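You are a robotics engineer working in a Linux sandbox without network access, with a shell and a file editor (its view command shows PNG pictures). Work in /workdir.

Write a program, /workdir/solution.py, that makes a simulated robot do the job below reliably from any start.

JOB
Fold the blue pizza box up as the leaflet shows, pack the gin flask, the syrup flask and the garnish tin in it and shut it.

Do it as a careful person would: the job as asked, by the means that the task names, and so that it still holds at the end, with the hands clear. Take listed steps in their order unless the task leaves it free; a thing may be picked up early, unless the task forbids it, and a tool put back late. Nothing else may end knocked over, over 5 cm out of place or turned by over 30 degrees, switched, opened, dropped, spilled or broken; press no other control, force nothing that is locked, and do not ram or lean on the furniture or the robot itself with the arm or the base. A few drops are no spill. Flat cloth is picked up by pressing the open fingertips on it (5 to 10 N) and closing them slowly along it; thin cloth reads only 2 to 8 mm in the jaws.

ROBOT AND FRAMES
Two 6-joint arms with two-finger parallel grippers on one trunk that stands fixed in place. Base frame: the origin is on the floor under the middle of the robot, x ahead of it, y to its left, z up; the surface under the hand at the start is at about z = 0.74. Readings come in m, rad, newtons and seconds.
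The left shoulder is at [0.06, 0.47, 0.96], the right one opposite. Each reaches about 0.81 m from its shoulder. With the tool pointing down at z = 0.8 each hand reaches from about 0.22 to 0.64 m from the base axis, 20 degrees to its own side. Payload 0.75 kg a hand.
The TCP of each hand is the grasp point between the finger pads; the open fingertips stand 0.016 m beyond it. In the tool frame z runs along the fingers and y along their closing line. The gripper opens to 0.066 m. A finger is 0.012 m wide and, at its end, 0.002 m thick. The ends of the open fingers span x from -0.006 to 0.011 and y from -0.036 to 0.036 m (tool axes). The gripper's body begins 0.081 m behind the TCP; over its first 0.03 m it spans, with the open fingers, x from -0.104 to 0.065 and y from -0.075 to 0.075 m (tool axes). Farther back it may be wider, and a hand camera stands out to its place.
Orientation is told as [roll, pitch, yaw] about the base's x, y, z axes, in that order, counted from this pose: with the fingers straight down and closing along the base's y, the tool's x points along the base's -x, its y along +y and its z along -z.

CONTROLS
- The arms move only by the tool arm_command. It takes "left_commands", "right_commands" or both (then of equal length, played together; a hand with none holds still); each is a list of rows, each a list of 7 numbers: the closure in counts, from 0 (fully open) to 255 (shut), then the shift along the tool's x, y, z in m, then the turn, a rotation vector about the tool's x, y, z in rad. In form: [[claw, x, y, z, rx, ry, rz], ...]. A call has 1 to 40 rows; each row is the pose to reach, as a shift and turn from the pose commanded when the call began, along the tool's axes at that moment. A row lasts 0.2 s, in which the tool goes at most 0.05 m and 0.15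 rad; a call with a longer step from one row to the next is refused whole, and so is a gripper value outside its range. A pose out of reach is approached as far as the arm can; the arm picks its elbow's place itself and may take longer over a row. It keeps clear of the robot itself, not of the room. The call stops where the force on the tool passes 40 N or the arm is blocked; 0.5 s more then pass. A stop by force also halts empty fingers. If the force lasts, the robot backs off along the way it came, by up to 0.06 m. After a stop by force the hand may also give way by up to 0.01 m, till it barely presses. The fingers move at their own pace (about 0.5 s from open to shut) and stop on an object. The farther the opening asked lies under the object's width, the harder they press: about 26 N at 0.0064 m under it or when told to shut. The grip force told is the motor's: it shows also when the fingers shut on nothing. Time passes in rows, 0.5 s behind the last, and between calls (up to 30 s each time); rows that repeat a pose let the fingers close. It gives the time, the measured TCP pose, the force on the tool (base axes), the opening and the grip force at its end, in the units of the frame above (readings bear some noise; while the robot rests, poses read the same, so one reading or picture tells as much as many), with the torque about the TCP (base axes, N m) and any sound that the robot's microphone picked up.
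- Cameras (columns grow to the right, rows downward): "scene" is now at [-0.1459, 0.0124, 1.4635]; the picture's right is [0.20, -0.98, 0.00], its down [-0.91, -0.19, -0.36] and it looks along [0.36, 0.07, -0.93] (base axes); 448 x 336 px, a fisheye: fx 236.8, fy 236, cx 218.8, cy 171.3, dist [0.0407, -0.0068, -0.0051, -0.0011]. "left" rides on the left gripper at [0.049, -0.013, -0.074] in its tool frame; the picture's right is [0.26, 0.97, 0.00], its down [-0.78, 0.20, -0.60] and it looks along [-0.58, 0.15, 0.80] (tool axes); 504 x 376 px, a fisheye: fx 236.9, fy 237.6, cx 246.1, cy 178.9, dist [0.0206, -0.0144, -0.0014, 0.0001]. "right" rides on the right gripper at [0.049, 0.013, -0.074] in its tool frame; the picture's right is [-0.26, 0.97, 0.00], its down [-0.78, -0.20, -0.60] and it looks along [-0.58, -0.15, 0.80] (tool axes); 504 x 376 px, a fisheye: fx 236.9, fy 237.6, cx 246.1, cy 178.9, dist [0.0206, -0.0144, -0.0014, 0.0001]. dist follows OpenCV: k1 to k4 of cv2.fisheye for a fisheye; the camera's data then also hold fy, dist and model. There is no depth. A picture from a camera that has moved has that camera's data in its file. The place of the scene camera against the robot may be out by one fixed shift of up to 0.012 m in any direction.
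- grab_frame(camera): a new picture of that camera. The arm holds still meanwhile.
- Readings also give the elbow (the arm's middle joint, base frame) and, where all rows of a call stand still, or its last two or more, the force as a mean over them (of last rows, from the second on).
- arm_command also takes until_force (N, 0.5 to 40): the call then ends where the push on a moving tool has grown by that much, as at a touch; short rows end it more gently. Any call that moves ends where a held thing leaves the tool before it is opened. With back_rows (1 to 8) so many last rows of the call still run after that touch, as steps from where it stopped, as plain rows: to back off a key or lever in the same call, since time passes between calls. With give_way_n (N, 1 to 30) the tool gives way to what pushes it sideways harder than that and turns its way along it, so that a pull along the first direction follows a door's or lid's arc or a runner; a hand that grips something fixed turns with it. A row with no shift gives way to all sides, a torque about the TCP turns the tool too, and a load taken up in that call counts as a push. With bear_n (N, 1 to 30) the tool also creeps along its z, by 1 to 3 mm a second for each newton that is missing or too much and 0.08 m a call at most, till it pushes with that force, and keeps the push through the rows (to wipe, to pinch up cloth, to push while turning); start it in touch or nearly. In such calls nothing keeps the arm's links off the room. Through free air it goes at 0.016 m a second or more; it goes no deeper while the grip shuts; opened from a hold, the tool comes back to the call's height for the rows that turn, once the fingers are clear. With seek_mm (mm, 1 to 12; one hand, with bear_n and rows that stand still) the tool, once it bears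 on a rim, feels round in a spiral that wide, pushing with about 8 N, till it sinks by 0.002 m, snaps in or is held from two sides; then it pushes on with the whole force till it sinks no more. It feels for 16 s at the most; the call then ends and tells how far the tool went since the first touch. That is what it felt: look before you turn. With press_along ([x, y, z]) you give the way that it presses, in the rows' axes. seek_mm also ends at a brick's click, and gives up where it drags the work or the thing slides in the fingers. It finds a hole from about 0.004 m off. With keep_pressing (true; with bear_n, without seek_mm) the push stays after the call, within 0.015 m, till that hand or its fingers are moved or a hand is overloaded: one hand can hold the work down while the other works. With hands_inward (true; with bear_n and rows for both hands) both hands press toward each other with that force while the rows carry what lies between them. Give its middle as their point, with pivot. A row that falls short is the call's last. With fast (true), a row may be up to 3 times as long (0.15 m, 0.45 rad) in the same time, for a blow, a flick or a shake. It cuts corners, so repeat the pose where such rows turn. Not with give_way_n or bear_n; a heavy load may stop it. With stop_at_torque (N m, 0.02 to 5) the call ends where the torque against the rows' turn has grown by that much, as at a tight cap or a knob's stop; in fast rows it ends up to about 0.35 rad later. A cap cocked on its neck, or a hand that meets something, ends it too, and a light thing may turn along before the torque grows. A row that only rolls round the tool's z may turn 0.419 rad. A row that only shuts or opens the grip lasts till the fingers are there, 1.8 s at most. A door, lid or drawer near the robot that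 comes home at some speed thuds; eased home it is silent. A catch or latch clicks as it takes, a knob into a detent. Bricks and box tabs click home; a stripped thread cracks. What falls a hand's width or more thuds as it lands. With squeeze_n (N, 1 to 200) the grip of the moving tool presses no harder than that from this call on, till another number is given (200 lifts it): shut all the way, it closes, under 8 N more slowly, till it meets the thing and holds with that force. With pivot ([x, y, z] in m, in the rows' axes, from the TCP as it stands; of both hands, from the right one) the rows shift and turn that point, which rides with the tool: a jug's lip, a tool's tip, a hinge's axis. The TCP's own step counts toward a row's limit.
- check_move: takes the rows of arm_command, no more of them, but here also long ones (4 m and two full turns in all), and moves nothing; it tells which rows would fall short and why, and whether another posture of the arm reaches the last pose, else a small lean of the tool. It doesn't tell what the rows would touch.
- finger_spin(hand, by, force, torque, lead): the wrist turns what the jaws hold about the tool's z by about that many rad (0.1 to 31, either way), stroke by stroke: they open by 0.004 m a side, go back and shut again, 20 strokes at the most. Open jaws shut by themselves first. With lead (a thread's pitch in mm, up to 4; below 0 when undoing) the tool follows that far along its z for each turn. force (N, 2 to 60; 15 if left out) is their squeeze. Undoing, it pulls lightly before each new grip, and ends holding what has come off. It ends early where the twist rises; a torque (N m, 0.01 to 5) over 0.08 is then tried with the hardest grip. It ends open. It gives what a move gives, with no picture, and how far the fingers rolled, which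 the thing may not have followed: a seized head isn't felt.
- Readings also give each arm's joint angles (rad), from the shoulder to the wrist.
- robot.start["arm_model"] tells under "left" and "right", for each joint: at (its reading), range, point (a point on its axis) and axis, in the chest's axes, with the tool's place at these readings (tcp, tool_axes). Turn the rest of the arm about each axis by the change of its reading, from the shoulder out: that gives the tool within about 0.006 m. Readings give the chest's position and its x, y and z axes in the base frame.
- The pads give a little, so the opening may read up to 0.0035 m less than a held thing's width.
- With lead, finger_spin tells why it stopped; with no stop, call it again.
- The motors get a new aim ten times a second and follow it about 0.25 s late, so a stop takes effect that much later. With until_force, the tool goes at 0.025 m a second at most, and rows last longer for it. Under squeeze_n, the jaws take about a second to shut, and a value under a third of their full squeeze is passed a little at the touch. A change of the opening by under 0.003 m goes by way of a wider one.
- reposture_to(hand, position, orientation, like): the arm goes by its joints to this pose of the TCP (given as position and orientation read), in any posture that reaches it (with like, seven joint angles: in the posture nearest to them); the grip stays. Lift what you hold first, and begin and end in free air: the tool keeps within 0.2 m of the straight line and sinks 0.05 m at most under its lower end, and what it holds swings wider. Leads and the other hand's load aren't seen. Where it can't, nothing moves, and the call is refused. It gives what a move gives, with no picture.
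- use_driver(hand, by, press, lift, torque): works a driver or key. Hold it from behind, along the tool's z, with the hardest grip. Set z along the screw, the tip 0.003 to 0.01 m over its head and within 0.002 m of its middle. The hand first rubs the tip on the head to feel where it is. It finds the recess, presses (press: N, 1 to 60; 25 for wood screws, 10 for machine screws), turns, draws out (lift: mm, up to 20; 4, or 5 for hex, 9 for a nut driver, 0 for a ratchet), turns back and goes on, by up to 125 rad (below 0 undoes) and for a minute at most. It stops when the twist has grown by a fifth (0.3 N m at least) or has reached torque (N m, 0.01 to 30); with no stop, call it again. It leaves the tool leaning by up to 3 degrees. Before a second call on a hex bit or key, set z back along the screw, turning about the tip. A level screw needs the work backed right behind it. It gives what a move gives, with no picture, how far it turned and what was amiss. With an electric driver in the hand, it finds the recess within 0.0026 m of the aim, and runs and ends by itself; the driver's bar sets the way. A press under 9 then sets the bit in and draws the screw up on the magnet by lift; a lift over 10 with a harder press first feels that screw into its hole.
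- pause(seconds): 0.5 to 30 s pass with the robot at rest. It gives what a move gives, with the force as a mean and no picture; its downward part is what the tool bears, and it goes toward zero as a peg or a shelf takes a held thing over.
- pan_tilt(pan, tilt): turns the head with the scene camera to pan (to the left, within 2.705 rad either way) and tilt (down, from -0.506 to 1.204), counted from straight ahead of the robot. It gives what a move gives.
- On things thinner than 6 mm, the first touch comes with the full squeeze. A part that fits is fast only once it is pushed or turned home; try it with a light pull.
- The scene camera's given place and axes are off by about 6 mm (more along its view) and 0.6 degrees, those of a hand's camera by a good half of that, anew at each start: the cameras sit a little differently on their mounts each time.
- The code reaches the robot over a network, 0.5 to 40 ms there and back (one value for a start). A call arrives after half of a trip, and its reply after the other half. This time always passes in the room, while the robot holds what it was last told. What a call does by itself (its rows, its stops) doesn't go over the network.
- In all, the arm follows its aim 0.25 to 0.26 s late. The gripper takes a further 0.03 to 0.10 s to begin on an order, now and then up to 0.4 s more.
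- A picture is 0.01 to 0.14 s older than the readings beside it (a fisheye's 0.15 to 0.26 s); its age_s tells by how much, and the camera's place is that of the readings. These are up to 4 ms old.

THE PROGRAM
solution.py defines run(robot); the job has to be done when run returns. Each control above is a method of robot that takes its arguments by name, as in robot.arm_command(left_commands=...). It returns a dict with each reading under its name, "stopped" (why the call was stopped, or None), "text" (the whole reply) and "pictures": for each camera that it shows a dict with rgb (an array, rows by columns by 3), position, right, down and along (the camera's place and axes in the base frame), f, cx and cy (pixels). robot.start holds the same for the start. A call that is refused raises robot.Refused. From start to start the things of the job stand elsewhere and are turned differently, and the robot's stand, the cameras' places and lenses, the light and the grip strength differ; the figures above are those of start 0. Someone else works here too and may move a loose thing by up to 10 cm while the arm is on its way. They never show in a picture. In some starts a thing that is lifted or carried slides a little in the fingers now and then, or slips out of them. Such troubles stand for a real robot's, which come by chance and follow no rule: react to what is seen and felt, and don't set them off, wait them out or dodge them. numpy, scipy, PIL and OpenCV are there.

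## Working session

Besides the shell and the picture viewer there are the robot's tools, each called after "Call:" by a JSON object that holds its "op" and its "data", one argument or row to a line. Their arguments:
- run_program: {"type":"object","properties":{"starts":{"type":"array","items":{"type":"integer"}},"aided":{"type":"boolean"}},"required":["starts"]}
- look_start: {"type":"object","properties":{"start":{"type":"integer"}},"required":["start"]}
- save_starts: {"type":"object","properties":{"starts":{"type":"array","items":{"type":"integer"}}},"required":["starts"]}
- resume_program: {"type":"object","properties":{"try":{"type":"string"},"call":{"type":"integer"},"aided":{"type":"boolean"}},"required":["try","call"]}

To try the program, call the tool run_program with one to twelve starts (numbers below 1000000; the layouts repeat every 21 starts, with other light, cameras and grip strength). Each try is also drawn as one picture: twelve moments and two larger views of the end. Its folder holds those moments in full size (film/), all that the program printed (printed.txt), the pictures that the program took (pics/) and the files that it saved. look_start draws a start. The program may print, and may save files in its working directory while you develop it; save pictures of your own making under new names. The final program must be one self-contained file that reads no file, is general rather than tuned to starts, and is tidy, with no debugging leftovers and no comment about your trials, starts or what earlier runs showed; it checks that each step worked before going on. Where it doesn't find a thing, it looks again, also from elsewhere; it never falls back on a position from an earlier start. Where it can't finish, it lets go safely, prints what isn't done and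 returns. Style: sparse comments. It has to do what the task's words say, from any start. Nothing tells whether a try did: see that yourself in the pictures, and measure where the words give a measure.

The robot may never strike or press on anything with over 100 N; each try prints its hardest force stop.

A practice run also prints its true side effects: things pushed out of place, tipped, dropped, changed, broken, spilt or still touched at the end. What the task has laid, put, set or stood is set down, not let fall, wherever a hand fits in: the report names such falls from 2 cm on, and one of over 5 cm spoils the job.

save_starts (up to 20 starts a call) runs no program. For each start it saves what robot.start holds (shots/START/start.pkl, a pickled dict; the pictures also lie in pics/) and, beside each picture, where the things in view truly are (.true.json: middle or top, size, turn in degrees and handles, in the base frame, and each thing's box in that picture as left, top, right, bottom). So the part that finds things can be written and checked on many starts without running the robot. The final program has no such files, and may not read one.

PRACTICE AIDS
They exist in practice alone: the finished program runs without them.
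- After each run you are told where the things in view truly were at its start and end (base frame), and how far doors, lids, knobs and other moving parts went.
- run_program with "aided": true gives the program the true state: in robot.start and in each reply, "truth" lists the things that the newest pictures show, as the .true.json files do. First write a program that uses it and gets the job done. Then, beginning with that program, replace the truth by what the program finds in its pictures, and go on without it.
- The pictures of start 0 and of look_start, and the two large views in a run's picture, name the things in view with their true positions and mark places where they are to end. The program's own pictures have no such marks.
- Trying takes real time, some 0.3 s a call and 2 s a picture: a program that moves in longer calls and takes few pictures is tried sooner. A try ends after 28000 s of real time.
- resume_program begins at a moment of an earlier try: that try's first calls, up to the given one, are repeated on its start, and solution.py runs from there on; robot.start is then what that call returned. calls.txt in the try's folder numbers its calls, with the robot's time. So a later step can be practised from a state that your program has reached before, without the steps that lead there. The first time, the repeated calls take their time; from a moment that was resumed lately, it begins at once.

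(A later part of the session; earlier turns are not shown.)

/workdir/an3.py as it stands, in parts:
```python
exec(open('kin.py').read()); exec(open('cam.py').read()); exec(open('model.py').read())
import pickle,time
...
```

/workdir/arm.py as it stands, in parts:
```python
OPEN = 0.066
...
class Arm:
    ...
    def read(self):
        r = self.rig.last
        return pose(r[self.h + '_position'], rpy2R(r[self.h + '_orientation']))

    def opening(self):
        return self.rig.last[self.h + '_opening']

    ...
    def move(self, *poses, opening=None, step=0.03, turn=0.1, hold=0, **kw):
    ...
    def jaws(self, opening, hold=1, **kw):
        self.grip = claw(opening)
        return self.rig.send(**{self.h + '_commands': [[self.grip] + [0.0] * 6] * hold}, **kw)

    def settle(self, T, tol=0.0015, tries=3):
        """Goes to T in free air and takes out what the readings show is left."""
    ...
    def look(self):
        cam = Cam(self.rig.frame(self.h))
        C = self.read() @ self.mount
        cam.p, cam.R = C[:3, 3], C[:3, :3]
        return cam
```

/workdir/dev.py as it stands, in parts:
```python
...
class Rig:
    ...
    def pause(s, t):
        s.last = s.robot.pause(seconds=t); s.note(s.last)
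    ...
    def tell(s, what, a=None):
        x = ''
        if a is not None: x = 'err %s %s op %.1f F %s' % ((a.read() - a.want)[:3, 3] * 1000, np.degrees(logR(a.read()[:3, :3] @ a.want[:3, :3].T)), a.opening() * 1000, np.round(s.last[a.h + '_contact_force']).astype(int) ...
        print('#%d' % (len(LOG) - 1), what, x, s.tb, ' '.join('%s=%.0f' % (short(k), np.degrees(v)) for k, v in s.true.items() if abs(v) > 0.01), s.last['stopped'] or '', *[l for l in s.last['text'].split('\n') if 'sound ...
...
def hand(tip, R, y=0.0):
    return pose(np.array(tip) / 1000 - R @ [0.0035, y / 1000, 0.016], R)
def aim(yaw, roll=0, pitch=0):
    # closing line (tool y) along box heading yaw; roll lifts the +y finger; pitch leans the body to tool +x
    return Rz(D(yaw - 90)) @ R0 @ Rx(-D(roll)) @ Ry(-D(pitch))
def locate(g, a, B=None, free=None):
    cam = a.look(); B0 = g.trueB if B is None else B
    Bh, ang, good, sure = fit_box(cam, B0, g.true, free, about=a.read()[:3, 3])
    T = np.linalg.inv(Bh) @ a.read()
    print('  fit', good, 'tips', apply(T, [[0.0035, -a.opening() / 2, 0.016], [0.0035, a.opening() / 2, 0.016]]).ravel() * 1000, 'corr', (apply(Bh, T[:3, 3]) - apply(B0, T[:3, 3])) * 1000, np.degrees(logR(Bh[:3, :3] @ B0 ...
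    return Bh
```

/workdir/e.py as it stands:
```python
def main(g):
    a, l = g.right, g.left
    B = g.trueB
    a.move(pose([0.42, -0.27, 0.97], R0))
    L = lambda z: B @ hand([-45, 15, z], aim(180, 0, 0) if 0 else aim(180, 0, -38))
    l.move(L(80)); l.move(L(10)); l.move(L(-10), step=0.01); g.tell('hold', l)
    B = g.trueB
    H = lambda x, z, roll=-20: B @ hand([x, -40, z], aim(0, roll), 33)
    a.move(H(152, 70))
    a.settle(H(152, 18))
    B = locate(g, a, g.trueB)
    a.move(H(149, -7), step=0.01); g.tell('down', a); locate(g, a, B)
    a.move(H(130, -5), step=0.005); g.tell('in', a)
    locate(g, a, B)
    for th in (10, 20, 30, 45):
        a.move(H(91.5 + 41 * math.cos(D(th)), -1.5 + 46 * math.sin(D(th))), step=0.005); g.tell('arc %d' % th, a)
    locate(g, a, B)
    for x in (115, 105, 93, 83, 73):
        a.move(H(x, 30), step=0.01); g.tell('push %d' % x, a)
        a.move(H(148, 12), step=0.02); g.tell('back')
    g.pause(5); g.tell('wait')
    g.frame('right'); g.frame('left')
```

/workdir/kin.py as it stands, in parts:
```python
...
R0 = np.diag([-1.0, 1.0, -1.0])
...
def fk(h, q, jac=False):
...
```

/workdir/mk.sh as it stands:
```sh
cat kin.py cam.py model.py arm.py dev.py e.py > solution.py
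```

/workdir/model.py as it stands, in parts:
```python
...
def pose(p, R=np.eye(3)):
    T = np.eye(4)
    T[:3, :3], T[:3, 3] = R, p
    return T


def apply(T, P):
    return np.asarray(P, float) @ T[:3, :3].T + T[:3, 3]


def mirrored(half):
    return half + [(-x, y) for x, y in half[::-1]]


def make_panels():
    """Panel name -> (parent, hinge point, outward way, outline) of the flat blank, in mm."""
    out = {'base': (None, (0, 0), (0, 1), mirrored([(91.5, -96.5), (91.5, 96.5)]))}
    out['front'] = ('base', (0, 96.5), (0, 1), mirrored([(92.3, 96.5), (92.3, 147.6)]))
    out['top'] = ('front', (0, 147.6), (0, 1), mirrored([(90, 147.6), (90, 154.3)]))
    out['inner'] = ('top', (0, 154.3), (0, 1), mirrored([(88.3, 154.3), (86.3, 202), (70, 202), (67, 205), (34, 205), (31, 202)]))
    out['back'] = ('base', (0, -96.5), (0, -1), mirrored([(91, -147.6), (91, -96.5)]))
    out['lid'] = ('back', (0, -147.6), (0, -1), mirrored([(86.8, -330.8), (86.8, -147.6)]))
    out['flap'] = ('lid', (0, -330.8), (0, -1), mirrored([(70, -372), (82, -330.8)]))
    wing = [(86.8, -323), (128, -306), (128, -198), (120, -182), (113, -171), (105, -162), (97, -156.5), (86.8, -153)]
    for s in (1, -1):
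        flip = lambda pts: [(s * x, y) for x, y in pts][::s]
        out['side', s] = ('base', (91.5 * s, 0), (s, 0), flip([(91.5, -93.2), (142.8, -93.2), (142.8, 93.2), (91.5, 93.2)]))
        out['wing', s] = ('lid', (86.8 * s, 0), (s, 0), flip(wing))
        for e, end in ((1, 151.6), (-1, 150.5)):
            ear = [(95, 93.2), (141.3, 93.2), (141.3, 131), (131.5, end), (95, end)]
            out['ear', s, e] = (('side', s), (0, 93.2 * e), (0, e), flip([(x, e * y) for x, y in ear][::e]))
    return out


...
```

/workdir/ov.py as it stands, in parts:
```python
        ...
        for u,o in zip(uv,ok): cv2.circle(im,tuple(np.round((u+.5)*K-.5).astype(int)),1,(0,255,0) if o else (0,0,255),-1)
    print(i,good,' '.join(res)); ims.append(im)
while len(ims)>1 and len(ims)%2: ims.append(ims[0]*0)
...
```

```bash
cd /workdir && python3 - <<'EOF'
s=open('model.py').read()
s=s.replace("mirrored([(70, -372), (82, -330.8)])","mirrored([(69.4, -372), (81.4, -330.8)])")
s=s.replace("(128, -306), (128, -198), (120, -182), (113, -171)","(128.7, -305.7), (128.7, -199.5), (119.8, -182), (112.7, -171)")
s=s.replace("""for e, end in ((1, 151.6), (-1, 150.5)):
            ear = [(95, 93.2), (141.3, 93.2), (141.3, 131), (131.5, end), (95, end)]""","""for e, top, end in ((1, 141.2, 151.7), (-1, 140.3, 151.0)):
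            ear = [(95, 93.2), (top, 93.2), (top, 131.3), (top - 9.7, end), (95, end)]""")
open('model.py','w').write(s)
EOF
python3 an3.py > /dev/null; cat > an5.py <<'EOF'
exec(open('kin.py').read())
import pickle
from scipy.optimize import least_squares
np.set_printoptions(suppress=True, linewidth=200, precision=1)
O=pickle.load(open('fit9.pkl','rb'))
def play(x,b):
    y=x.copy()
    for i in range(1,len(x)): y[i]=np.clip(y[i-1],x[i]-b,x[i]+b)
    return y-x
W=np.array([1,1,1,.1,.1,.1])*1000
small=np.arange(39)%13>1
def res1(k,b):
    o=O[39*k:39*k+39]; qr=np.array([a['qr'] for a in o]); J=np.array([fk(a['h'],a['q'],True)[2] for a in o]); d=np.array([a['d'] for a in o])
    r=np.einsum('nij,nj->ni',J,d-play(qr,np.abs(b)))*W
    r=r[small].reshape(3,11,6); return (r-r.mean(1,keepdims=True)).reshape(-1,6)
for k in range(6):
    o=least_squares(lambda b:res1(k,b).ravel(),np.ones(6)*0.004,x_scale=0.003,loss='soft_l1',diff_step=0.05)
    print(O[39*k]['st'],O[39*k]['h'],np.abs(o.x)*1000,'rms',res1(k,o.x).std(0),'without',res1(k,o.x*0).std(0))
o=least_squares(lambda b:np.concatenate([res1(k,b).ravel() for k in range(6)]),np.ones(6)*0.004,x_scale=0.003,loss='soft_l1',diff_step=0.05)
print(np.abs(o.x)*1000,np.vstack([res1(k,o.x) for k in range(6)]).std(0))
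EOF
python3 an5.py
```

```text
3 left [1.2 1.2 3.6 2.3 2.2 2.9] rms [1.2 1.6 1.4 0.6 0.5 0.4] without [1.5 1.7 2.  0.6 0.6 0.4]
3 right [2.3 3.9 3.5 5.1 3.6 3.5] rms [2.1 1.5 2.1 0.8 0.6 0.6] without [2.2 1.8 2.2 1.  0.8 0.6]
1 left [2.  4.  5.  9.2 1.9 7.7] rms [1.3 1.7 2.3 0.9 0.8 0.6] without [1.8 2.2 2.6 1.  0.8 0.6]
1 right [1.5 1.6 3.1 2.5 2.7 3.3] rms [1.2 1.1 1.  0.4 0.4 0.4] without [1.2 1.4 1.4 0.5 0.6 0.5]
0 left [0.7 2.  3.5 2.1 2.2 0. ] rms [1.  0.8 1.4 0.4 0.3 0.4] without [1.1 1.1 1.9 0.4 0.4 0.4]
0 right [1.4 2.3 3.1 1.6 2.9 2.1] rms [1.  0.8 1.3 0.4 0.4 0.4] without [1.1 1.1 1.9 0.5 0.4 0.5]
[1.5 1.8 3.1 3.  2.2 2.5] [1.4 1.3 1.8 0.6 0.5 0.5]
```

```bash
cd /workdir && python3 - <<'EOF'
s=open('ov.py').read()
s=s.replace("    print(i,good,' '.join(res)); ims.append(im)","    w=l[h+'_opening']/2; Tb=np.linalg.inv(B)@T; Tt=np.linalg.inv(e['trueB'])@T; tips=[[0.0035,-w,0.016],[0.0035,w,0.016]]\n    print(i,good,'tips',apply(Tb,tips).ravel()*1000,'read',apply(Tt,tips).ravel()*1000,' '.join(res) if 0 else ''); ims.append(im)")
open('ov.py','w').write(s)
EOF
python3 ov.py 011_start3 right 7 9 11; python3 ov.py 012_start3 right 5 7 9;python3 ov.py 010_start3 right 7 12 16 18;  python3 ov.py 013_start3 right 10 13 18; python3 ov.py 014_start3 right 10 19; python3 ov.py 014_start3 right 12 14
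```

```text
7 91 tips [140.7  -8.9  23.9  75.2  -6.5  31.9] read [143.5   0.2  18.2  77.8  -0.2  24.1] 
9 83 tips [145.7   1.6   0.2  81.4   1.4   5.1] read [146.    5.8   0.3  81.7   4.5   5.7] 
11 81 tips [146.6   2.3  -0.5  81.3   2.6   3.2] read [145.6   5.9   0.4  80.3   4.6   4.1] 
5 199 tips [ 80.2  -0.3  17.5 145.9  -2.2  11.7] read [ 80.3   0.4  17.8 146.1   0.2  12.5] 
7 194 tips [ 81.6   0.3   5.6 146.3  -0.4   0.9] read [ 81.5   0.3   4.8 146.1   1.3   0.1] 
9 166 tips [ 85.4   1.    4.1 138.2   0.5  17. ] read [ 84.5   0.9   3.6 136.7   2.   18.6] 
7 196 tips [ 83.2   0.4  25.9 149.1  -1.1  22.9] read [ 81.5  -0.1  24.9 147.4   0.1  21.8] 
12 191 tips [ 81.2   0.2  10.7 147.1  -0.    8. ] read [ 81.1  -0.4  10.2 147.1   1.1   7.7] 
16 190 tips [ 85.3  -0.9   3.7 151.3  -1.    1.9] read [ 84.6  -0.5   3.2 150.6   1.2   1.6] 
18 179 tips [ 85.5  -0.3   3.9 142.5  -0.2   2.4] read [ 85.2  -0.7   3.3 142.1   0.8   1.9] 
10 204 tips [ 87.1 -37.3  39.6 148.9 -39.7  16.7] read [ 89.3 -37.3  41.4 151.3 -37.5  18.9] 
13 189 tips [ 77.5 -39.5  26.8 139.7 -39.5   4.8] read [ 74.3 -38.7  26.1 136.5 -36.5   4.2] 
18 185 tips [ 60.6 -41.2  59.2 122.6 -41.6  36.6] read [ 60.4 -41.5  60.  122.5 -39.8  37.7] 
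10 204 tips [ 87.1 -39.   38.4 148.9 -41.   15.3] read [ 89.8 -37.7  42.2 151.7 -37.3  19.4] 
19 187 tips [ 62.8 -37.4  58.6 124.8 -36.1  36. ] read [ 62.4 -37.1  60.  124.4 -33.6  37.7] 
12 200 tips [ 89.3 -37.5  26.5 151.5 -37.7   4.1] read [ 89.4 -37.3  23.2 151.5 -35.2   1.2] 
14 191 tips [ 79.5 -38.6  25.3 142.  -38.1   4.1] read [ 79.1 -39.1  25.2 141.7 -37.1   4.3] 
```

View /workdir/v/a.png

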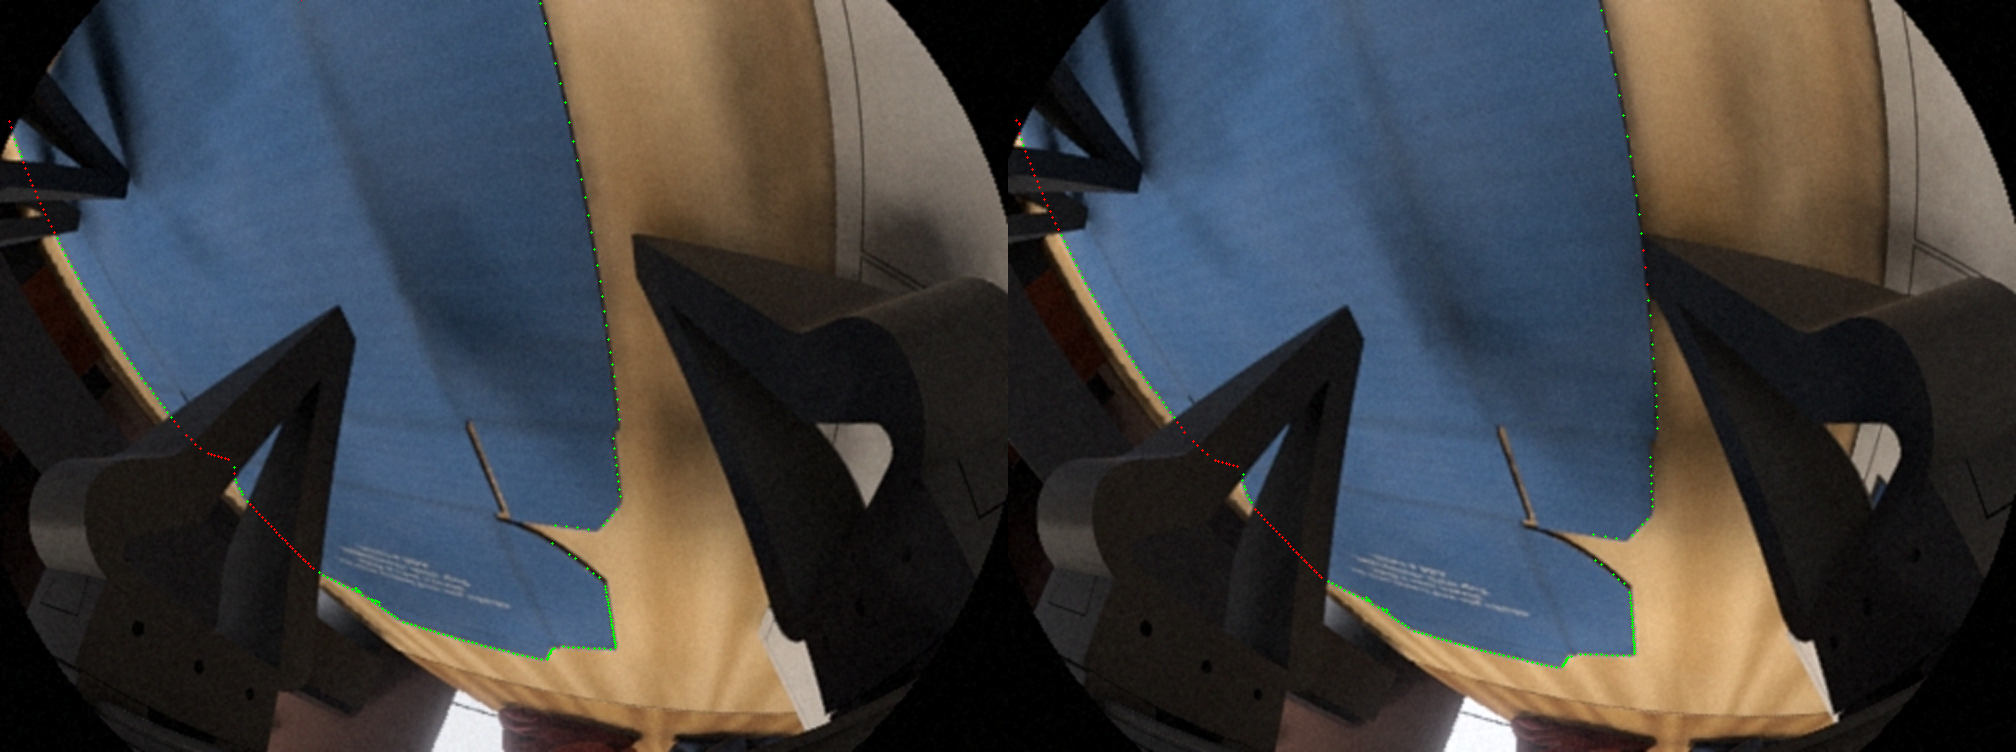

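```bash
cd /workdir && sed -i 's/^        cam = Cam(self.rig.frame(self.h))/        self.rig.pause(0.5)\n        cam = Cam(self.rig.frame(self.h))/' arm.py && sed -i 's/H(149, -7)/H(147, -8)/; s/H(130, -5)/H(128, -7)/' e.py && sh mk.sh
```

```text
(no output)
```

Call:
{"op": "run_program", "data": {
  "starts": [3],
  "aided": true
}}

```text
start 3: the program ran to its end; ended at 45 s after 35 calls; force stops 0; side effects: kit is still touched; picture: runs/015_start3/film.png
truly, at the start (base frame, m): blue pizza box middle [0.352, -0.12, 0.741], turned 174.0 degrees; gin flask middle [0.299, 0.174, 0.751], turned 25.0 degrees; blue pizza box inside top [0.352, -0.122, 0.743], turned 174.0 degrees; syrup flask middle [0.469, 0.218, 0.751], turned -167.0 degrees; garnish tin middle [0.309, 0.311, 0.752], turned 52.0 degrees; blue pizza box front wall middle [0.365, 0.002, 0.741], turned to -0.0 degrees (shut 90.0, open 0.0); blue pizza box right side middle [0.236, -0.108, 0.741], turned to 0.0 degrees (shut 90.0, open 0.0); blue pizza box left side middle [0.469, -0.132, 0.741], turned to 0.0 degrees (shut 90.0, open 0.0); blue pizza box wall top middle [0.368, 0.03, 0.741], turned to -0.0 degrees (shut 90.0, open 0.0); blue pizza box back wall middle [0.34, -0.242, 0.741], turned to -0.0 degrees (shut 90.0, open 0.0); blue pizza box right front ear middle [0.248, 0.014, 0.741], turned to -0.0 degrees (shut 90.0, open 0.0); blue pizza box inner wall middle [0.371, 0.059, 0.741], turned to 0.0 degrees (shut 90.0, open 0.0); blue pizza box left front ear middle [0.481, -0.01, 0.741], turned to -0.0 degrees (shut 90.0, open 0.0); blue pizza box right back ear middle [0.223, -0.229, 0.741], turned to 0.0 degrees (shut 90.0, open 0.0); blue pizza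 box left back ear middle [0.456, -0.253, 0.741], turned to 0.0 degrees (shut 90.0, open 0.0); leaflet middle [0.643, -0.186, 0.873], turned -92.0 degrees
truly, at the end (base frame, m): blue pizza box middle [0.354, -0.133, 0.741], turned 174.0 degrees; gin flask middle [0.299, 0.174, 0.751], turned 25.0 degrees; blue pizza box inside top [0.354, -0.135, 0.743], turned 174.0 degrees; garnish tin middle [0.309, 0.311, 0.752], turned 52.0 degrees; blue pizza box left side middle [0.471, -0.146, 0.742], turned to 0.7 degrees (shut 90.0, open 0.0); blue pizza box right side middle [0.238, -0.12, 0.742], turned to 0.1 degrees (shut 90.0, open 0.0); blue pizza box left back ear middle [0.457, -0.267, 0.742], turned to 0.1 degrees (shut 90.0, open 0.0); blue pizza box front wall middle [0.368, -0.012, 0.742], turned to 0.0 degrees (shut 90.0, open 0.0); blue pizza box right front ear middle [0.251, 0.002, 0.742], turned to 0.0 degrees (shut 90.0, open 0.0); blue pizza box wall top middle [0.371, 0.017, 0.742], turned to -0.0 degrees (shut 90.0, open 0.0); blue pizza box back wall middle [0.34, -0.255, 0.741], turned to 0.0 degrees (shut 90.0, open 0.0); blue pizza box inner wall middle [0.374, 0.045, 0.742], turned to -0.0 degrees (shut 90.0, open 0.0); leaflet middle [0.643, -0.186, 0.873], turned -92.0 degrees; blue pizza box left front ear middle [0.484, -0.024, 0.742], turned to 0.0 degrees (shut 90.0, open 0.0); blue pizza box right back ear middle [0.224, -0.241, 0.742], turned to 0.0 degrees (shut 90.0, open 0.0); blue pizza box left lid wing middle [0.433, -0.386, 0.742], turned to 0.0 degrees (shut 90.0, open 0.0)
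truly, parts that move: blue pizza box front wall turns from 90 (shut) to 0 (open) degrees: -0 at the start, -0 to -0 on the way, 0 at the end; blue pizza box right side turns from 90 (shut) to 0 (open) degrees: 0 at the start, 0 to 0.1 on the way, 0.1 at the end; blue pizza box left side turns from 90 (shut) to 0 (open) degrees: 0 at the start, 0 to 0.7 on the way, 0.7 at the end; blue pizza box wall top turns from 90 (shut) to 0 (open) degrees: -0 at the start, -0 to -0 on the way, -0 at the end; blue pizza box back wall turns from 90 (shut) to 0 (open) degrees: -0 at the start, -0 to -0 on the way, 0 at the end; blue pizza box right front ear turns from 90 (shut) to 0 (open) degrees: -0 at the start, -0 to -0 on the way, 0 at the end; blue pizza box inner wall turns from 90 (shut) to 0 (open) degrees: 0 at the start, 0 to 0 on the way, -0 at the end; blue pizza box left front ear turns from 90 (shut) to 0 (open) degrees: -0 at the start, -0 to -0 on the way, 0 at the end
#4 hold err [ 5.8 -6.5 19.3] [-1.5 -1.1  0.4] op 66.0 F [-8 16 21] ([0.356, -0.129, 0.741], -6.0, 0)  
  fit 206 tips [ 89.8 -38.7  42.1 151.7 -41.1  19.4] corr [ 0.   1.1 -0.7] [ 1.3 -0.2  1.7]
#11 down err [0.9 1.9 8.7] [-0.  -0.6 -0.4] op 64.5 F [12  5 15] ([0.356, -0.13, 0.741], -6.0, 0)  
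  fit 196 tips [ 85.9 -36.3  23.1 146.7 -36.6   1.7] corr [ 0.6 -1.5 -0.5] [ 0.   0.  -0.1]
#14 in err [11.2 -2.1  8.1] [ 0.5 -1.8 -0.8] op 66.0 F [26  8 -6] ([0.354, -0.132, 0.741], -6.0, 0)  
  fit 196 tips [ 79.4 -38.   22.  142.1 -37.7   1.2] corr [-2.6 -3.2  0.5] [-0.2 -0.1 -0.8]
#17 arc 10 err [1.9 1.6 3.3] [-0.2 -0.2 -0.3] op 66.0 F [-1  0 -8] ([0.354, -0.133, 0.741], -7.0, 0) s+=1 
#18 arc 20 err [0.3 0.9 2.1] [-0.2 -0.2 -0.3] op 66.0 F [18 11 -7] ([0.354, -0.133, 0.741], -7.0, 0) s+=1 
#19 arc 30 err [-1.3  1.5  2.3] [-0.2 -0.2 -0.1] op 66.0 F [18 11 -7] ([0.354, -0.133, 0.741], -7.0, 0) s+=1 
#20 arc 45 err [-1.3  2.3  2.4] [ 0.  -0.  -0.3] op 66.0 F [17 11 -6] ([0.354, -0.133, 0.741], -7.0, 0) s+=1 
  fit 185 tips [ 59.2 -35.7  55.7 121.1 -34.9  32.9] corr [-2.6 -2.3  0.6] [-0.1 -0.1 -0.9]
#23 push 115 err [-0.4  2.   3.2] [ 0.1 -0.  -0.3] op 66.0 F [18 11 -5] ([0.354, -0.133, 0.741], -7.0, 0) s+=1 
#24 back  ([0.354, -0.133, 0.741], -6.0, 0) s+=1 
#25 push 105 err [0.3 2.7 2.9] [ 0.1 -0.6 -0.1] op 66.0 F [17 11 -5] ([0.354, -0.133, 0.741], -6.0, 0) s+=1 
#26 back  ([0.354, -0.133, 0.741], -6.0, 0) s+=1 
#27 push 93 err [0.8 2.2 3.1] [-0.  -0.3 -0.4] op 66.0 F [15 10 -5] ([0.354, -0.133, 0.741], -6.0, 0) s+=1 
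#28 back  ([0.354, -0.133, 0.741], -6.0, 0) s+=1 
#29 push 83 err [1.  1.3 2.9] [ 0.2 -0.3 -0.3] op 66.0 F [15  9 -7] ([0.354, -0.133, 0.741], -6.0, 0) s+=1 
#30 back  ([0.354, -0.133, 0.741], -6.0, 0) s+=1 
#31 push 73 err [0.3 1.3 2.9] [ 0.2 -0.6 -0.1] op 66.0 F [15 10 -6] ([0.354, -0.133, 0.741], -6.0, 0) s+=1 
#32 back  ([0.354, -0.133, 0.741], -6.0, 0) s+=1 
#33 wait  ([0.354, -0.133, 0.741], -6.0, 0) s+=1
```

```bash
cd /workdir && cat > e.py <<'EOF'
def main(g):
    a, l = g.right, g.left
    B = g.trueB
    a.move(pose([0.42, -0.27, 0.97], R0))
    L = lambda z: B @ hand([-45, 15, z], aim(180, 0, -38))
    l.move(L(80)); l.move(L(10)); l.move(L(-6), step=0.01); g.tell('hold', l)
    H = lambda x, z, roll=-6: B @ hand([x, -40, z], aim(0, roll), 33)
    for sq in (4, 2.5, 7):
        B = g.trueB
        a.move(H(150, 60), opening=OPEN)
        a.settle(H(148, 18))
        B = locate(g, a, g.trueB)
        a.move(H(146, -4), step=0.01); g.tell('down', a)
        a.jaws(0, hold=1, squeeze_n=sq); g.tell('squeeze', a); print(g.last['right_grasp_force'])
        for x, z in ((146, 3), (145, 10), (142, 18), (138, 26), (130, 34), (120, 40)):
            a.move(H(x, z), step=0.005); g.tell('up %d' % z, a)
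            if a.opening() < 0.02: break
        if g.true['side', 1] > 0.3: break
    locate(g, a, B)
    a.jaws(OPEN, hold=2); a.move(H(150, 40)); g.tell('off')
    g.pause(5); g.tell('wait')
EOF
sh mk.sh
```

```text
(no output)
```

Call:
{"op": "run_program", "data": {
  "starts": [3],
  "aided": true
}}

```text
start 3: the program ran to its end; ended at 70 s after 46 calls; force stops 0; side effects: kit is still touched; picture: runs/016_start3/film.png
truly, at the start (base frame, m): blue pizza box middle [0.352, -0.12, 0.741], turned 174.0 degrees; gin flask middle [0.299, 0.174, 0.751], turned 25.0 degrees; blue pizza box inside top [0.352, -0.122, 0.743], turned 174.0 degrees; syrup flask middle [0.469, 0.218, 0.751], turned -167.0 degrees; garnish tin middle [0.309, 0.311, 0.752], turned 52.0 degrees; blue pizza box front wall middle [0.365, 0.002, 0.741], turned to -0.0 degrees (shut 90.0, open 0.0); blue pizza box right side middle [0.236, -0.108, 0.741], turned to 0.0 degrees (shut 90.0, open 0.0); blue pizza box left side middle [0.469, -0.132, 0.741], turned to 0.0 degrees (shut 90.0, open 0.0); blue pizza box wall top middle [0.368, 0.03, 0.741], turned to -0.0 degrees (shut 90.0, open 0.0); blue pizza box back wall middle [0.34, -0.242, 0.741], turned to -0.0 degrees (shut 90.0, open 0.0); blue pizza box right front ear middle [0.248, 0.014, 0.741], turned to -0.0 degrees (shut 90.0, open 0.0); blue pizza box inner wall middle [0.371, 0.059, 0.741], turned to 0.0 degrees (shut 90.0, open 0.0); blue pizza box left front ear middle [0.481, -0.01, 0.741], turned to -0.0 degrees (shut 90.0, open 0.0); blue pizza box right back ear middle [0.223, -0.229, 0.741], turned to 0.0 degrees (shut 90.0, open 0.0); blue pizza box left back ear middle [0.456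, -0.253, 0.741], turned to 0.0 degrees (shut 90.0, open 0.0); leaflet middle [0.643, -0.186, 0.873], turned -92.0 degrees
truly, at the end (base frame, m): blue pizza box middle [0.348, -0.137, 0.741], turned 171.0 degrees; gin flask middle [0.299, 0.174, 0.751], turned 25.0 degrees; blue pizza box inside top [0.348, -0.138, 0.743], turned 171.0 degrees; syrup flask middle [0.469, 0.218, 0.751], turned -167.0 degrees; garnish tin middle [0.309, 0.311, 0.752], turned 52.0 degrees; blue pizza box left side middle [0.464, -0.156, 0.742], turned to 1.2 degrees (shut 90.0, open 0.0); blue pizza box right side middle [0.232, -0.118, 0.742], turned to 0.4 degrees (shut 90.0, open 0.0); blue pizza box front wall middle [0.368, -0.016, 0.742], turned to 0.0 degrees (shut 90.0, open 0.0); blue pizza box left back ear middle [0.444, -0.276, 0.742], turned to 0.0 degrees (shut 90.0, open 0.0); blue pizza box right front ear middle [0.252, 0.003, 0.742], turned to 0.0 degrees (shut 90.0, open 0.0); blue pizza box wall top middle [0.373, 0.012, 0.742], turned to -0.0 degrees (shut 90.0, open 0.0); blue pizza box inner wall middle [0.377, 0.04, 0.742], turned to -0.0 degrees (shut 90.0, open 0.0); blue pizza box back wall middle [0.328, -0.257, 0.742], turned to 0.2 degrees (shut 90.0, open 0.0); leaflet middle [0.643, -0.186, 0.873], turned -92.0 degrees; blue pizza box right back ear middle [0.213, -0.238, 0.742], turned to 0.0 degrees (shut 90.0, open 0.0); blue pizza box left front ear middle [0.483, -0.035, 0.742], turned to -0.0 degrees (shut 90.0, open 0.0)
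truly, parts that move: blue pizza box front wall turns from 90 (shut) to 0 (open) degrees: -0 at the start, -0 to 0.1 on the way, 0 at the end; blue pizza box right side turns from 90 (shut) to 0 (open) degrees: 0 at the start, 0 to 0.4 on the way, 0.4 at the end; blue pizza box left side turns from 90 (shut) to 0 (open) degrees: 0 at the start, 0 to 14.2 on the way, 1.2 at the end; blue pizza box wall top turns from 90 (shut) to 0 (open) degrees: -0 at the start, -0 to -0 on the way, -0 at the end; blue pizza box back wall turns from 90 (shut) to 0 (open) degrees: -0 at the start, -0 to 0.2 on the way, 0.2 at the end; blue pizza box right front ear turns from 90 (shut) to 0 (open) degrees: -0 at the start, -0 to -0 on the way, 0 at the end; blue pizza box inner wall turns from 90 (shut) to 0 (open) degrees: 0 at the start, 0 to 0 on the way, -0 at the end; blue pizza box left front ear turns from 90 (shut) to 0 (open) degrees: -0 at the start, -0 to -0 on the way, -0 at the end
#4 hold err [ 4.8 -5.6 15.5] [-1.3 -1.1  0.3] op 66.0 F [-9 16 19] ([0.355, -0.127, 0.741], -6.0, 0)  
  fit 185 tips [ 83.4 -39.5  25.3 149.  -41.3  18.3] corr [-0.7  1.4 -0.2] [ 0.8 -0.3  1.7]
#10 down err [0.3 1.2 4.2] [-0.1 -0.2 -0.4] op 65.1 F [ 3  0 13] ([0.356, -0.129, 0.741], -6.0, 0)  
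#11 squeeze err [ 6. -1.  3.] [ 0.2 -1.1 -0.1] op 45.3 F [-3 -6  5] ([0.355, -0.129, 0.741], -6.0, 0)  
2.5
#12 up 3 err [ 3.8 -3.3 -1.7] [-0.3 -0.3 -0.4] op 45.3 F [16  6 -8] ([0.353, -0.131, 0.741], -7.0, 0) s+=2 
#13 up 10 err [ 4.1 -3.8 -2.7] [-0.3 -0.3 -0.4] op 45.3 F [ 22   9 -10] ([0.353, -0.131, 0.742], -7.0, 0) s+=8 
#14 up 18 err [-2.1  0.7 -1.1] [-0.4  0.3 -0.4] op 31.2 F [10  6 -7] ([0.353, -0.131, 0.741], -7.0, 0)  
#15 up 26 err [-1.6  1.3 -0.9] [-0.5  0.3 -0.2] op 16.5 F [12  7 -6] ([0.353, -0.131, 0.741], -7.0, 0)  
  fit 185 tips [ 81.1 -40.7  24.9 146.7 -42.3  17.7] corr [-0.2  1.2 -0.3] [ 0.7 -0.3  1.6]
#23 down err [-0.9  1.6  4.5] [ 0.2  0.1 -0.2] op 65.4 F [ 2 -1 14] ([0.353, -0.131, 0.741], -7.0, 0)  
#24 squeeze err [2.8 0.9 3.5] [ 0.4 -0.8  0.1] op 54.6 F [3 0 6] ([0.353, -0.132, 0.741], -7.0, 0)  
2.0
#25 up 3 err [ 1.2 -0.4  0.2] [-0.1 -0.4  0.4] op 54.9 F [ 18  10 -10] ([0.352, -0.132, 0.742], -7.0, 0) s+=4 
#26 up 10 err [ 1.5 -1.3 -1.4] [-0.2 -0.2  0.4] op 54.9 F [ 18   8 -10] ([0.352, -0.133, 0.742], -7.0, 0) s+=9 
#27 up 18 err [-3.7  0.9  0.6] [-0.2  0.4 -0. ] op 42.0 F [14  8 -6] ([0.352, -0.133, 0.741], -7.0, 0)  
#28 up 26 err [-2.5  1.   0.1] [-0.2  0.4 -0. ] op 30.0 F [10  6 -7] ([0.352, -0.133, 0.741], -7.0, 0)  
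#29 up 34 err [-2.5  1.   0.5] [-0.   0.2  0.1] op 8.1 F [13  8 -6] ([0.352, -0.133, 0.741], -7.0, 0)  
  fit 184 tips [ 85.5 -38.7  27.9 150.9 -39.6  21.4] corr [-0.6 -0.2 -0.1] [ 0.8 -0.3  1. ]
#37 down err [ 1.  -0.1  4.3] [ 0.1 -0.1 -0.2] op 65.4 F [2 2 9] ([0.352, -0.133, 0.741], -7.0, 0)  
#38 squeeze err [ 9.2 -7.5  3. ] [ 0.  -1.1 -0.6] op 30.0 F [-1 -7  2] ([0.349, -0.135, 0.741], -9.0, 0)  
4.4
#39 up 3 err [ 8.6 -8.9  2.7] [-0.2 -0.7 -0.8] op 28.5 F [22  6 -9] ([0.348, -0.136, 0.742], -9.0, 0) s+=8 
#40 up 10 err [ 9.4 -9.6  2.1] [-0.2 -1.1 -1.1] op 25.2 F [25  6 -9] ([0.348, -0.137, 0.742], -9.0, 0) s+=14 
#41 up 18 err [-0.8  0.6  1.7] [ 0.2  0.1 -0.1] op 14.7 F [11  8 -6] ([0.348, -0.137, 0.741], -9.0, 0) s+=1 
  fit 62 tips [113.4 -32.7  23.4 113.4 -32.7  23.4] corr [-6.  -6.3 -0.2] [ 0.1 -0.  -2.2]
#45 off  ([0.348, -0.137, 0.741], -9.0, 0) s+=1 
#46 wait  ([0.348, -0.137, 0.741], -9.0, 0) s+=1
```

```bash
cd /workdir && cat > e.py <<'EOF'
def main(g):
    a = g.right
    g.left.move(pose([0.26, 0.25, 1.0], R0))
    I = 78
    H = lambda x, z, roll, w=33: B @ hand([x, 0, z], aim(0, roll), -w)
    for sq, y in ((10, 0), (16, 0), (16, 0)):
        B = g.trueB
        a.move(H(I, 50, -5), opening=OPEN)
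        a.settle(H(I, 18, -5))
        B = locate(g, a, g.trueB)
        a.move(H(I, -6, -5), step=0.01); g.tell('down', a)
        a.move(H(I, -8, -2), H(I, -10, 1), H(I, -12, 4), opening=0.0, squeeze_n=4); g.tell('catch', a); print(g.last['right_grasp_force'])
        if a.opening() < 0.045: continue
        w = a.opening() * 500
        a.move(H(I + 33 - w, -16, 4, w), opening=0.0, squeeze_n=sq); g.tell('firm', a); print(g.last['right_grasp_force'])
        for roll in (10, 16, 24, 34, 45):
            a.move(H(I + 33 - w, -16, roll, w), turn=0.07); g.tell('roll %d' % roll, a)
            if a.opening() < 0.035: break
        a.jaws(OPEN, hold=2)
        a.move(H(I - 5, 60, roll)); g.tell('off')
EOF
sh mk.sh
```

```text
(no output)
```

Call:
{"op": "run_program", "data": {
  "starts": [3],
  "aided": true
}}

```text
start 3: the program ran to its end; ended at 41 s after 37 calls; force stops 0; side effects: none; picture: runs/017_start3/film.png
truly, at the start (base frame, m): blue pizza box middle [0.352, -0.12, 0.741], turned 174.0 degrees; gin flask middle [0.299, 0.174, 0.751], turned 25.0 degrees; blue pizza box inside top [0.352, -0.122, 0.743], turned 174.0 degrees; syrup flask middle [0.469, 0.218, 0.751], turned -167.0 degrees; garnish tin middle [0.309, 0.311, 0.752], turned 52.0 degrees; blue pizza box front wall middle [0.365, 0.002, 0.741], turned to -0.0 degrees (shut 90.0, open 0.0); blue pizza box right side middle [0.236, -0.108, 0.741], turned to 0.0 degrees (shut 90.0, open 0.0); blue pizza box left side middle [0.469, -0.132, 0.741], turned to 0.0 degrees (shut 90.0, open 0.0); blue pizza box wall top middle [0.368, 0.03, 0.741], turned to -0.0 degrees (shut 90.0, open 0.0); blue pizza box back wall middle [0.34, -0.242, 0.741], turned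 to -0.0 degrees (shut 90.0, open 0.0); blue pizza box right front ear middle [0.248, 0.014, 0.741], turned to -0.0 degrees (shut 90.0, open 0.0); blue pizza box inner wall middle [0.371, 0.059, 0.741], turned to 0.0 degrees (shut 90.0, open 0.0); blue pizza box left front ear middle [0.481, -0.01, 0.741], turned to -0.0 degrees (shut 90.0, open 0.0); blue pizza box right back ear middle [0.223, -0.229, 0.741], turned to 0.0 degrees (shut 90.0, open 0.0); blue pizza box left back ear middle [0.456, -0.253, 0.741], turned to 0.0 degrees (shut 90.0, open 0.0); leaflet middle [0.643, -0.186, 0.873], turned -92.0 degrees
truly, at the end (base frame, m): blue pizza box middle [0.351, -0.103, 0.741], turned 177.0 degrees; gin flask middle [0.299, 0.174, 0.751], turned 25.0 degrees; blue pizza box inside top [0.351, -0.105, 0.743], turned 177.0 degrees; syrup flask middle [0.469, 0.218, 0.751], turned -167.0 degrees; garnish tin middle [0.309, 0.311, 0.752], turned 52.0 degrees; blue pizza box left side middle [0.468, -0.108, 0.742], turned to 0.4 degrees (shut 90.0, open 0.0); blue pizza box left back ear middle [0.462, -0.23, 0.742], turned to 0.4 degrees (shut 90.0, open 0.0); blue pizza box left front ear middle [0.473, 0.014, 0.742], turned to 0.2 degrees (shut 90.0, open 0.0); blue pizza box back wall middle [0.345, -0.225, 0.742], turned to 0.0 degrees (shut 90.0, open 0.0); blue pizza box front wall middle [0.356, 0.019, 0.742], turned to 0.0 degrees (shut 90.0, open 0.0); leaflet middle [0.643, -0.186, 0.873], turned -92.0 degrees; blue pizza box wall top middle [0.358, 0.048, 0.742], turned to -0.0 degrees (shut 90.0, open 0.0); blue pizza box inner wall middle [0.359, 0.076, 0.742], turned to 0.0 degrees (shut 90.0, open 0.0); blue pizza box right side middle [0.234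, -0.098, 0.742], turned to 0.1 degrees (shut 90.0, open 0.0); blue pizza box left lid wing middle [0.447, -0.35, 0.742], turned to 0.1 degrees (shut 90.0, open 0.0); blue pizza box right back ear middle [0.228, -0.219, 0.742], turned to 0.3 degrees (shut 90.0, open 0.0)
truly, parts that move: blue pizza box front wall turns from 90 (shut) to 0 (open) degrees: -0 at the start, -0 to 0.1 on the way, 0 at the end; blue pizza box right side turns from 90 (shut) to 0 (open) degrees: 0 at the start, 0 to 0.1 on the way, 0.1 at the end; blue pizza box left side turns from 90 (shut) to 0 (open) degrees: 0 at the start, -0.1 to 0.4 on the way, 0.4 at the end; blue pizza box wall top turns from 90 (shut) to 0 (open) degrees: -0 at the start, -0 to -0 on the way, -0 at the end; blue pizza box back wall turns from 90 (shut) to 0 (open) degrees: -0 at the start, -0 to 0.1 on the way, 0 at the end; blue pizza box right front ear turns from 90 (shut) to 0 (open) degrees: -0 at the start, -0 to 0.1 on the way, 0.1 at the end; blue pizza box inner wall turns from 90 (shut) to 0 (open) degrees: 0 at the start, 0 to 0 on the way, 0 at the end; blue pizza box left front ear turns from 90 (shut) to 0 (open) degrees: -0 at the start, -0 to 0.2 on the way, 0.2 at the end
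  fit 198 tips [ 80.5  -0.6  20.5 146.3  -2.2  15.2] corr [-0.4  0.7 -0.2] [ 0.8 -0.2  1.5]
#9 down err [ 3.1 -0.  11.5] [ 0.1 -0.6 -0.7] op 64.2 F [ 1  1 19] ([0.352, -0.12, 0.741], -6.0, 0)  
#10 catch err [ 3.5  4.8 15.2] [ 0.6 -1.4  0.4] op 46.8 F [10  8  5] ([0.358, -0.116, 0.741], -6.0, 0)  
0.4
#11 firm err [ 2.2  7.4 18.9] [ 0.8 -1.5  0.6] op 34.2 F [-9 -7 22] ([0.362, -0.114, 0.741], -6.0, 0)  
1.7
#12 roll 10 err [ 2.9  8.9 17.6] [ 1.3 -1.2  0.4] op 21.6 F [ 6  7 -1] ([0.369, -0.112, 0.742], -6.0, 0)  
#14 off  ([0.353, -0.113, 0.741], -5.0, 0)  
  fit 199 tips [ 79.3   0.4  18.  144.7  -1.8  12.2] corr [-0.6  0.4 -0.6] [ 0.8 -0.1  1.6]
#22 down err [ 1.8 -0.3 12.2] [ 0.1 -0.4 -1.2] op 63.6 F [ 1  0 22] ([0.353, -0.113, 0.741], -5.0, 0)  
#23 catch err [ 4.   2.4 15.4] [ 0.8 -1.  -0. ] op 48.0 F [8 5 8] ([0.356, -0.111, 0.741], -5.0, 0)  
0.1
#24 firm err [ 1.6  6.  19.1] [ 0.9 -1.   0.3] op 26.1 F [-15 -12  23] ([0.363, -0.108, 0.741], -5.0, 0)  
2.7
#25 roll 10 err [ 0.8  7.4 16.2] [ 1.3 -1.   0.2] op 4.2 F [7 9 4] ([0.373, -0.106, 0.741], -5.0, 0)  
#27 off  ([0.35, -0.108, 0.741], -3.0, 0)  
  fit 197 tips [ 77.2   1.4  18.6 142.6  -0.   12.7] corr [-0.4 -1.1 -0.6] [ 0.7 -0.1  0.9]
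#32 down err [ 2.1  2.1 12.1] [ 0.4 -0.5 -0.7] op 64.5 F [ 2  2 20] ([0.353, -0.107, 0.742], -3.0, 0)  
#33 catch err [ 3.6  2.7 15.7] [ 0.8 -0.9  0.1] op 49.5 F [9 7 7] ([0.355, -0.106, 0.741], -3.0, 0)  
0.6
#34 firm err [ 1.2  6.8 18.7] [ 1.  -1.2  0.3] op 24.0 F [-6 -3 24] ([0.364, -0.102, 0.741], -4.0, 0)  
2.5
#35 roll 10 err [ 1.4  7.7 15.7] [ 1.2 -1.2  0.1] op 0.0 F [5 8 0] ([0.376, -0.1, 0.741], -5.0, 0)  
#37 off  ([0.351, -0.103, 0.741], -3.0, 0)
```

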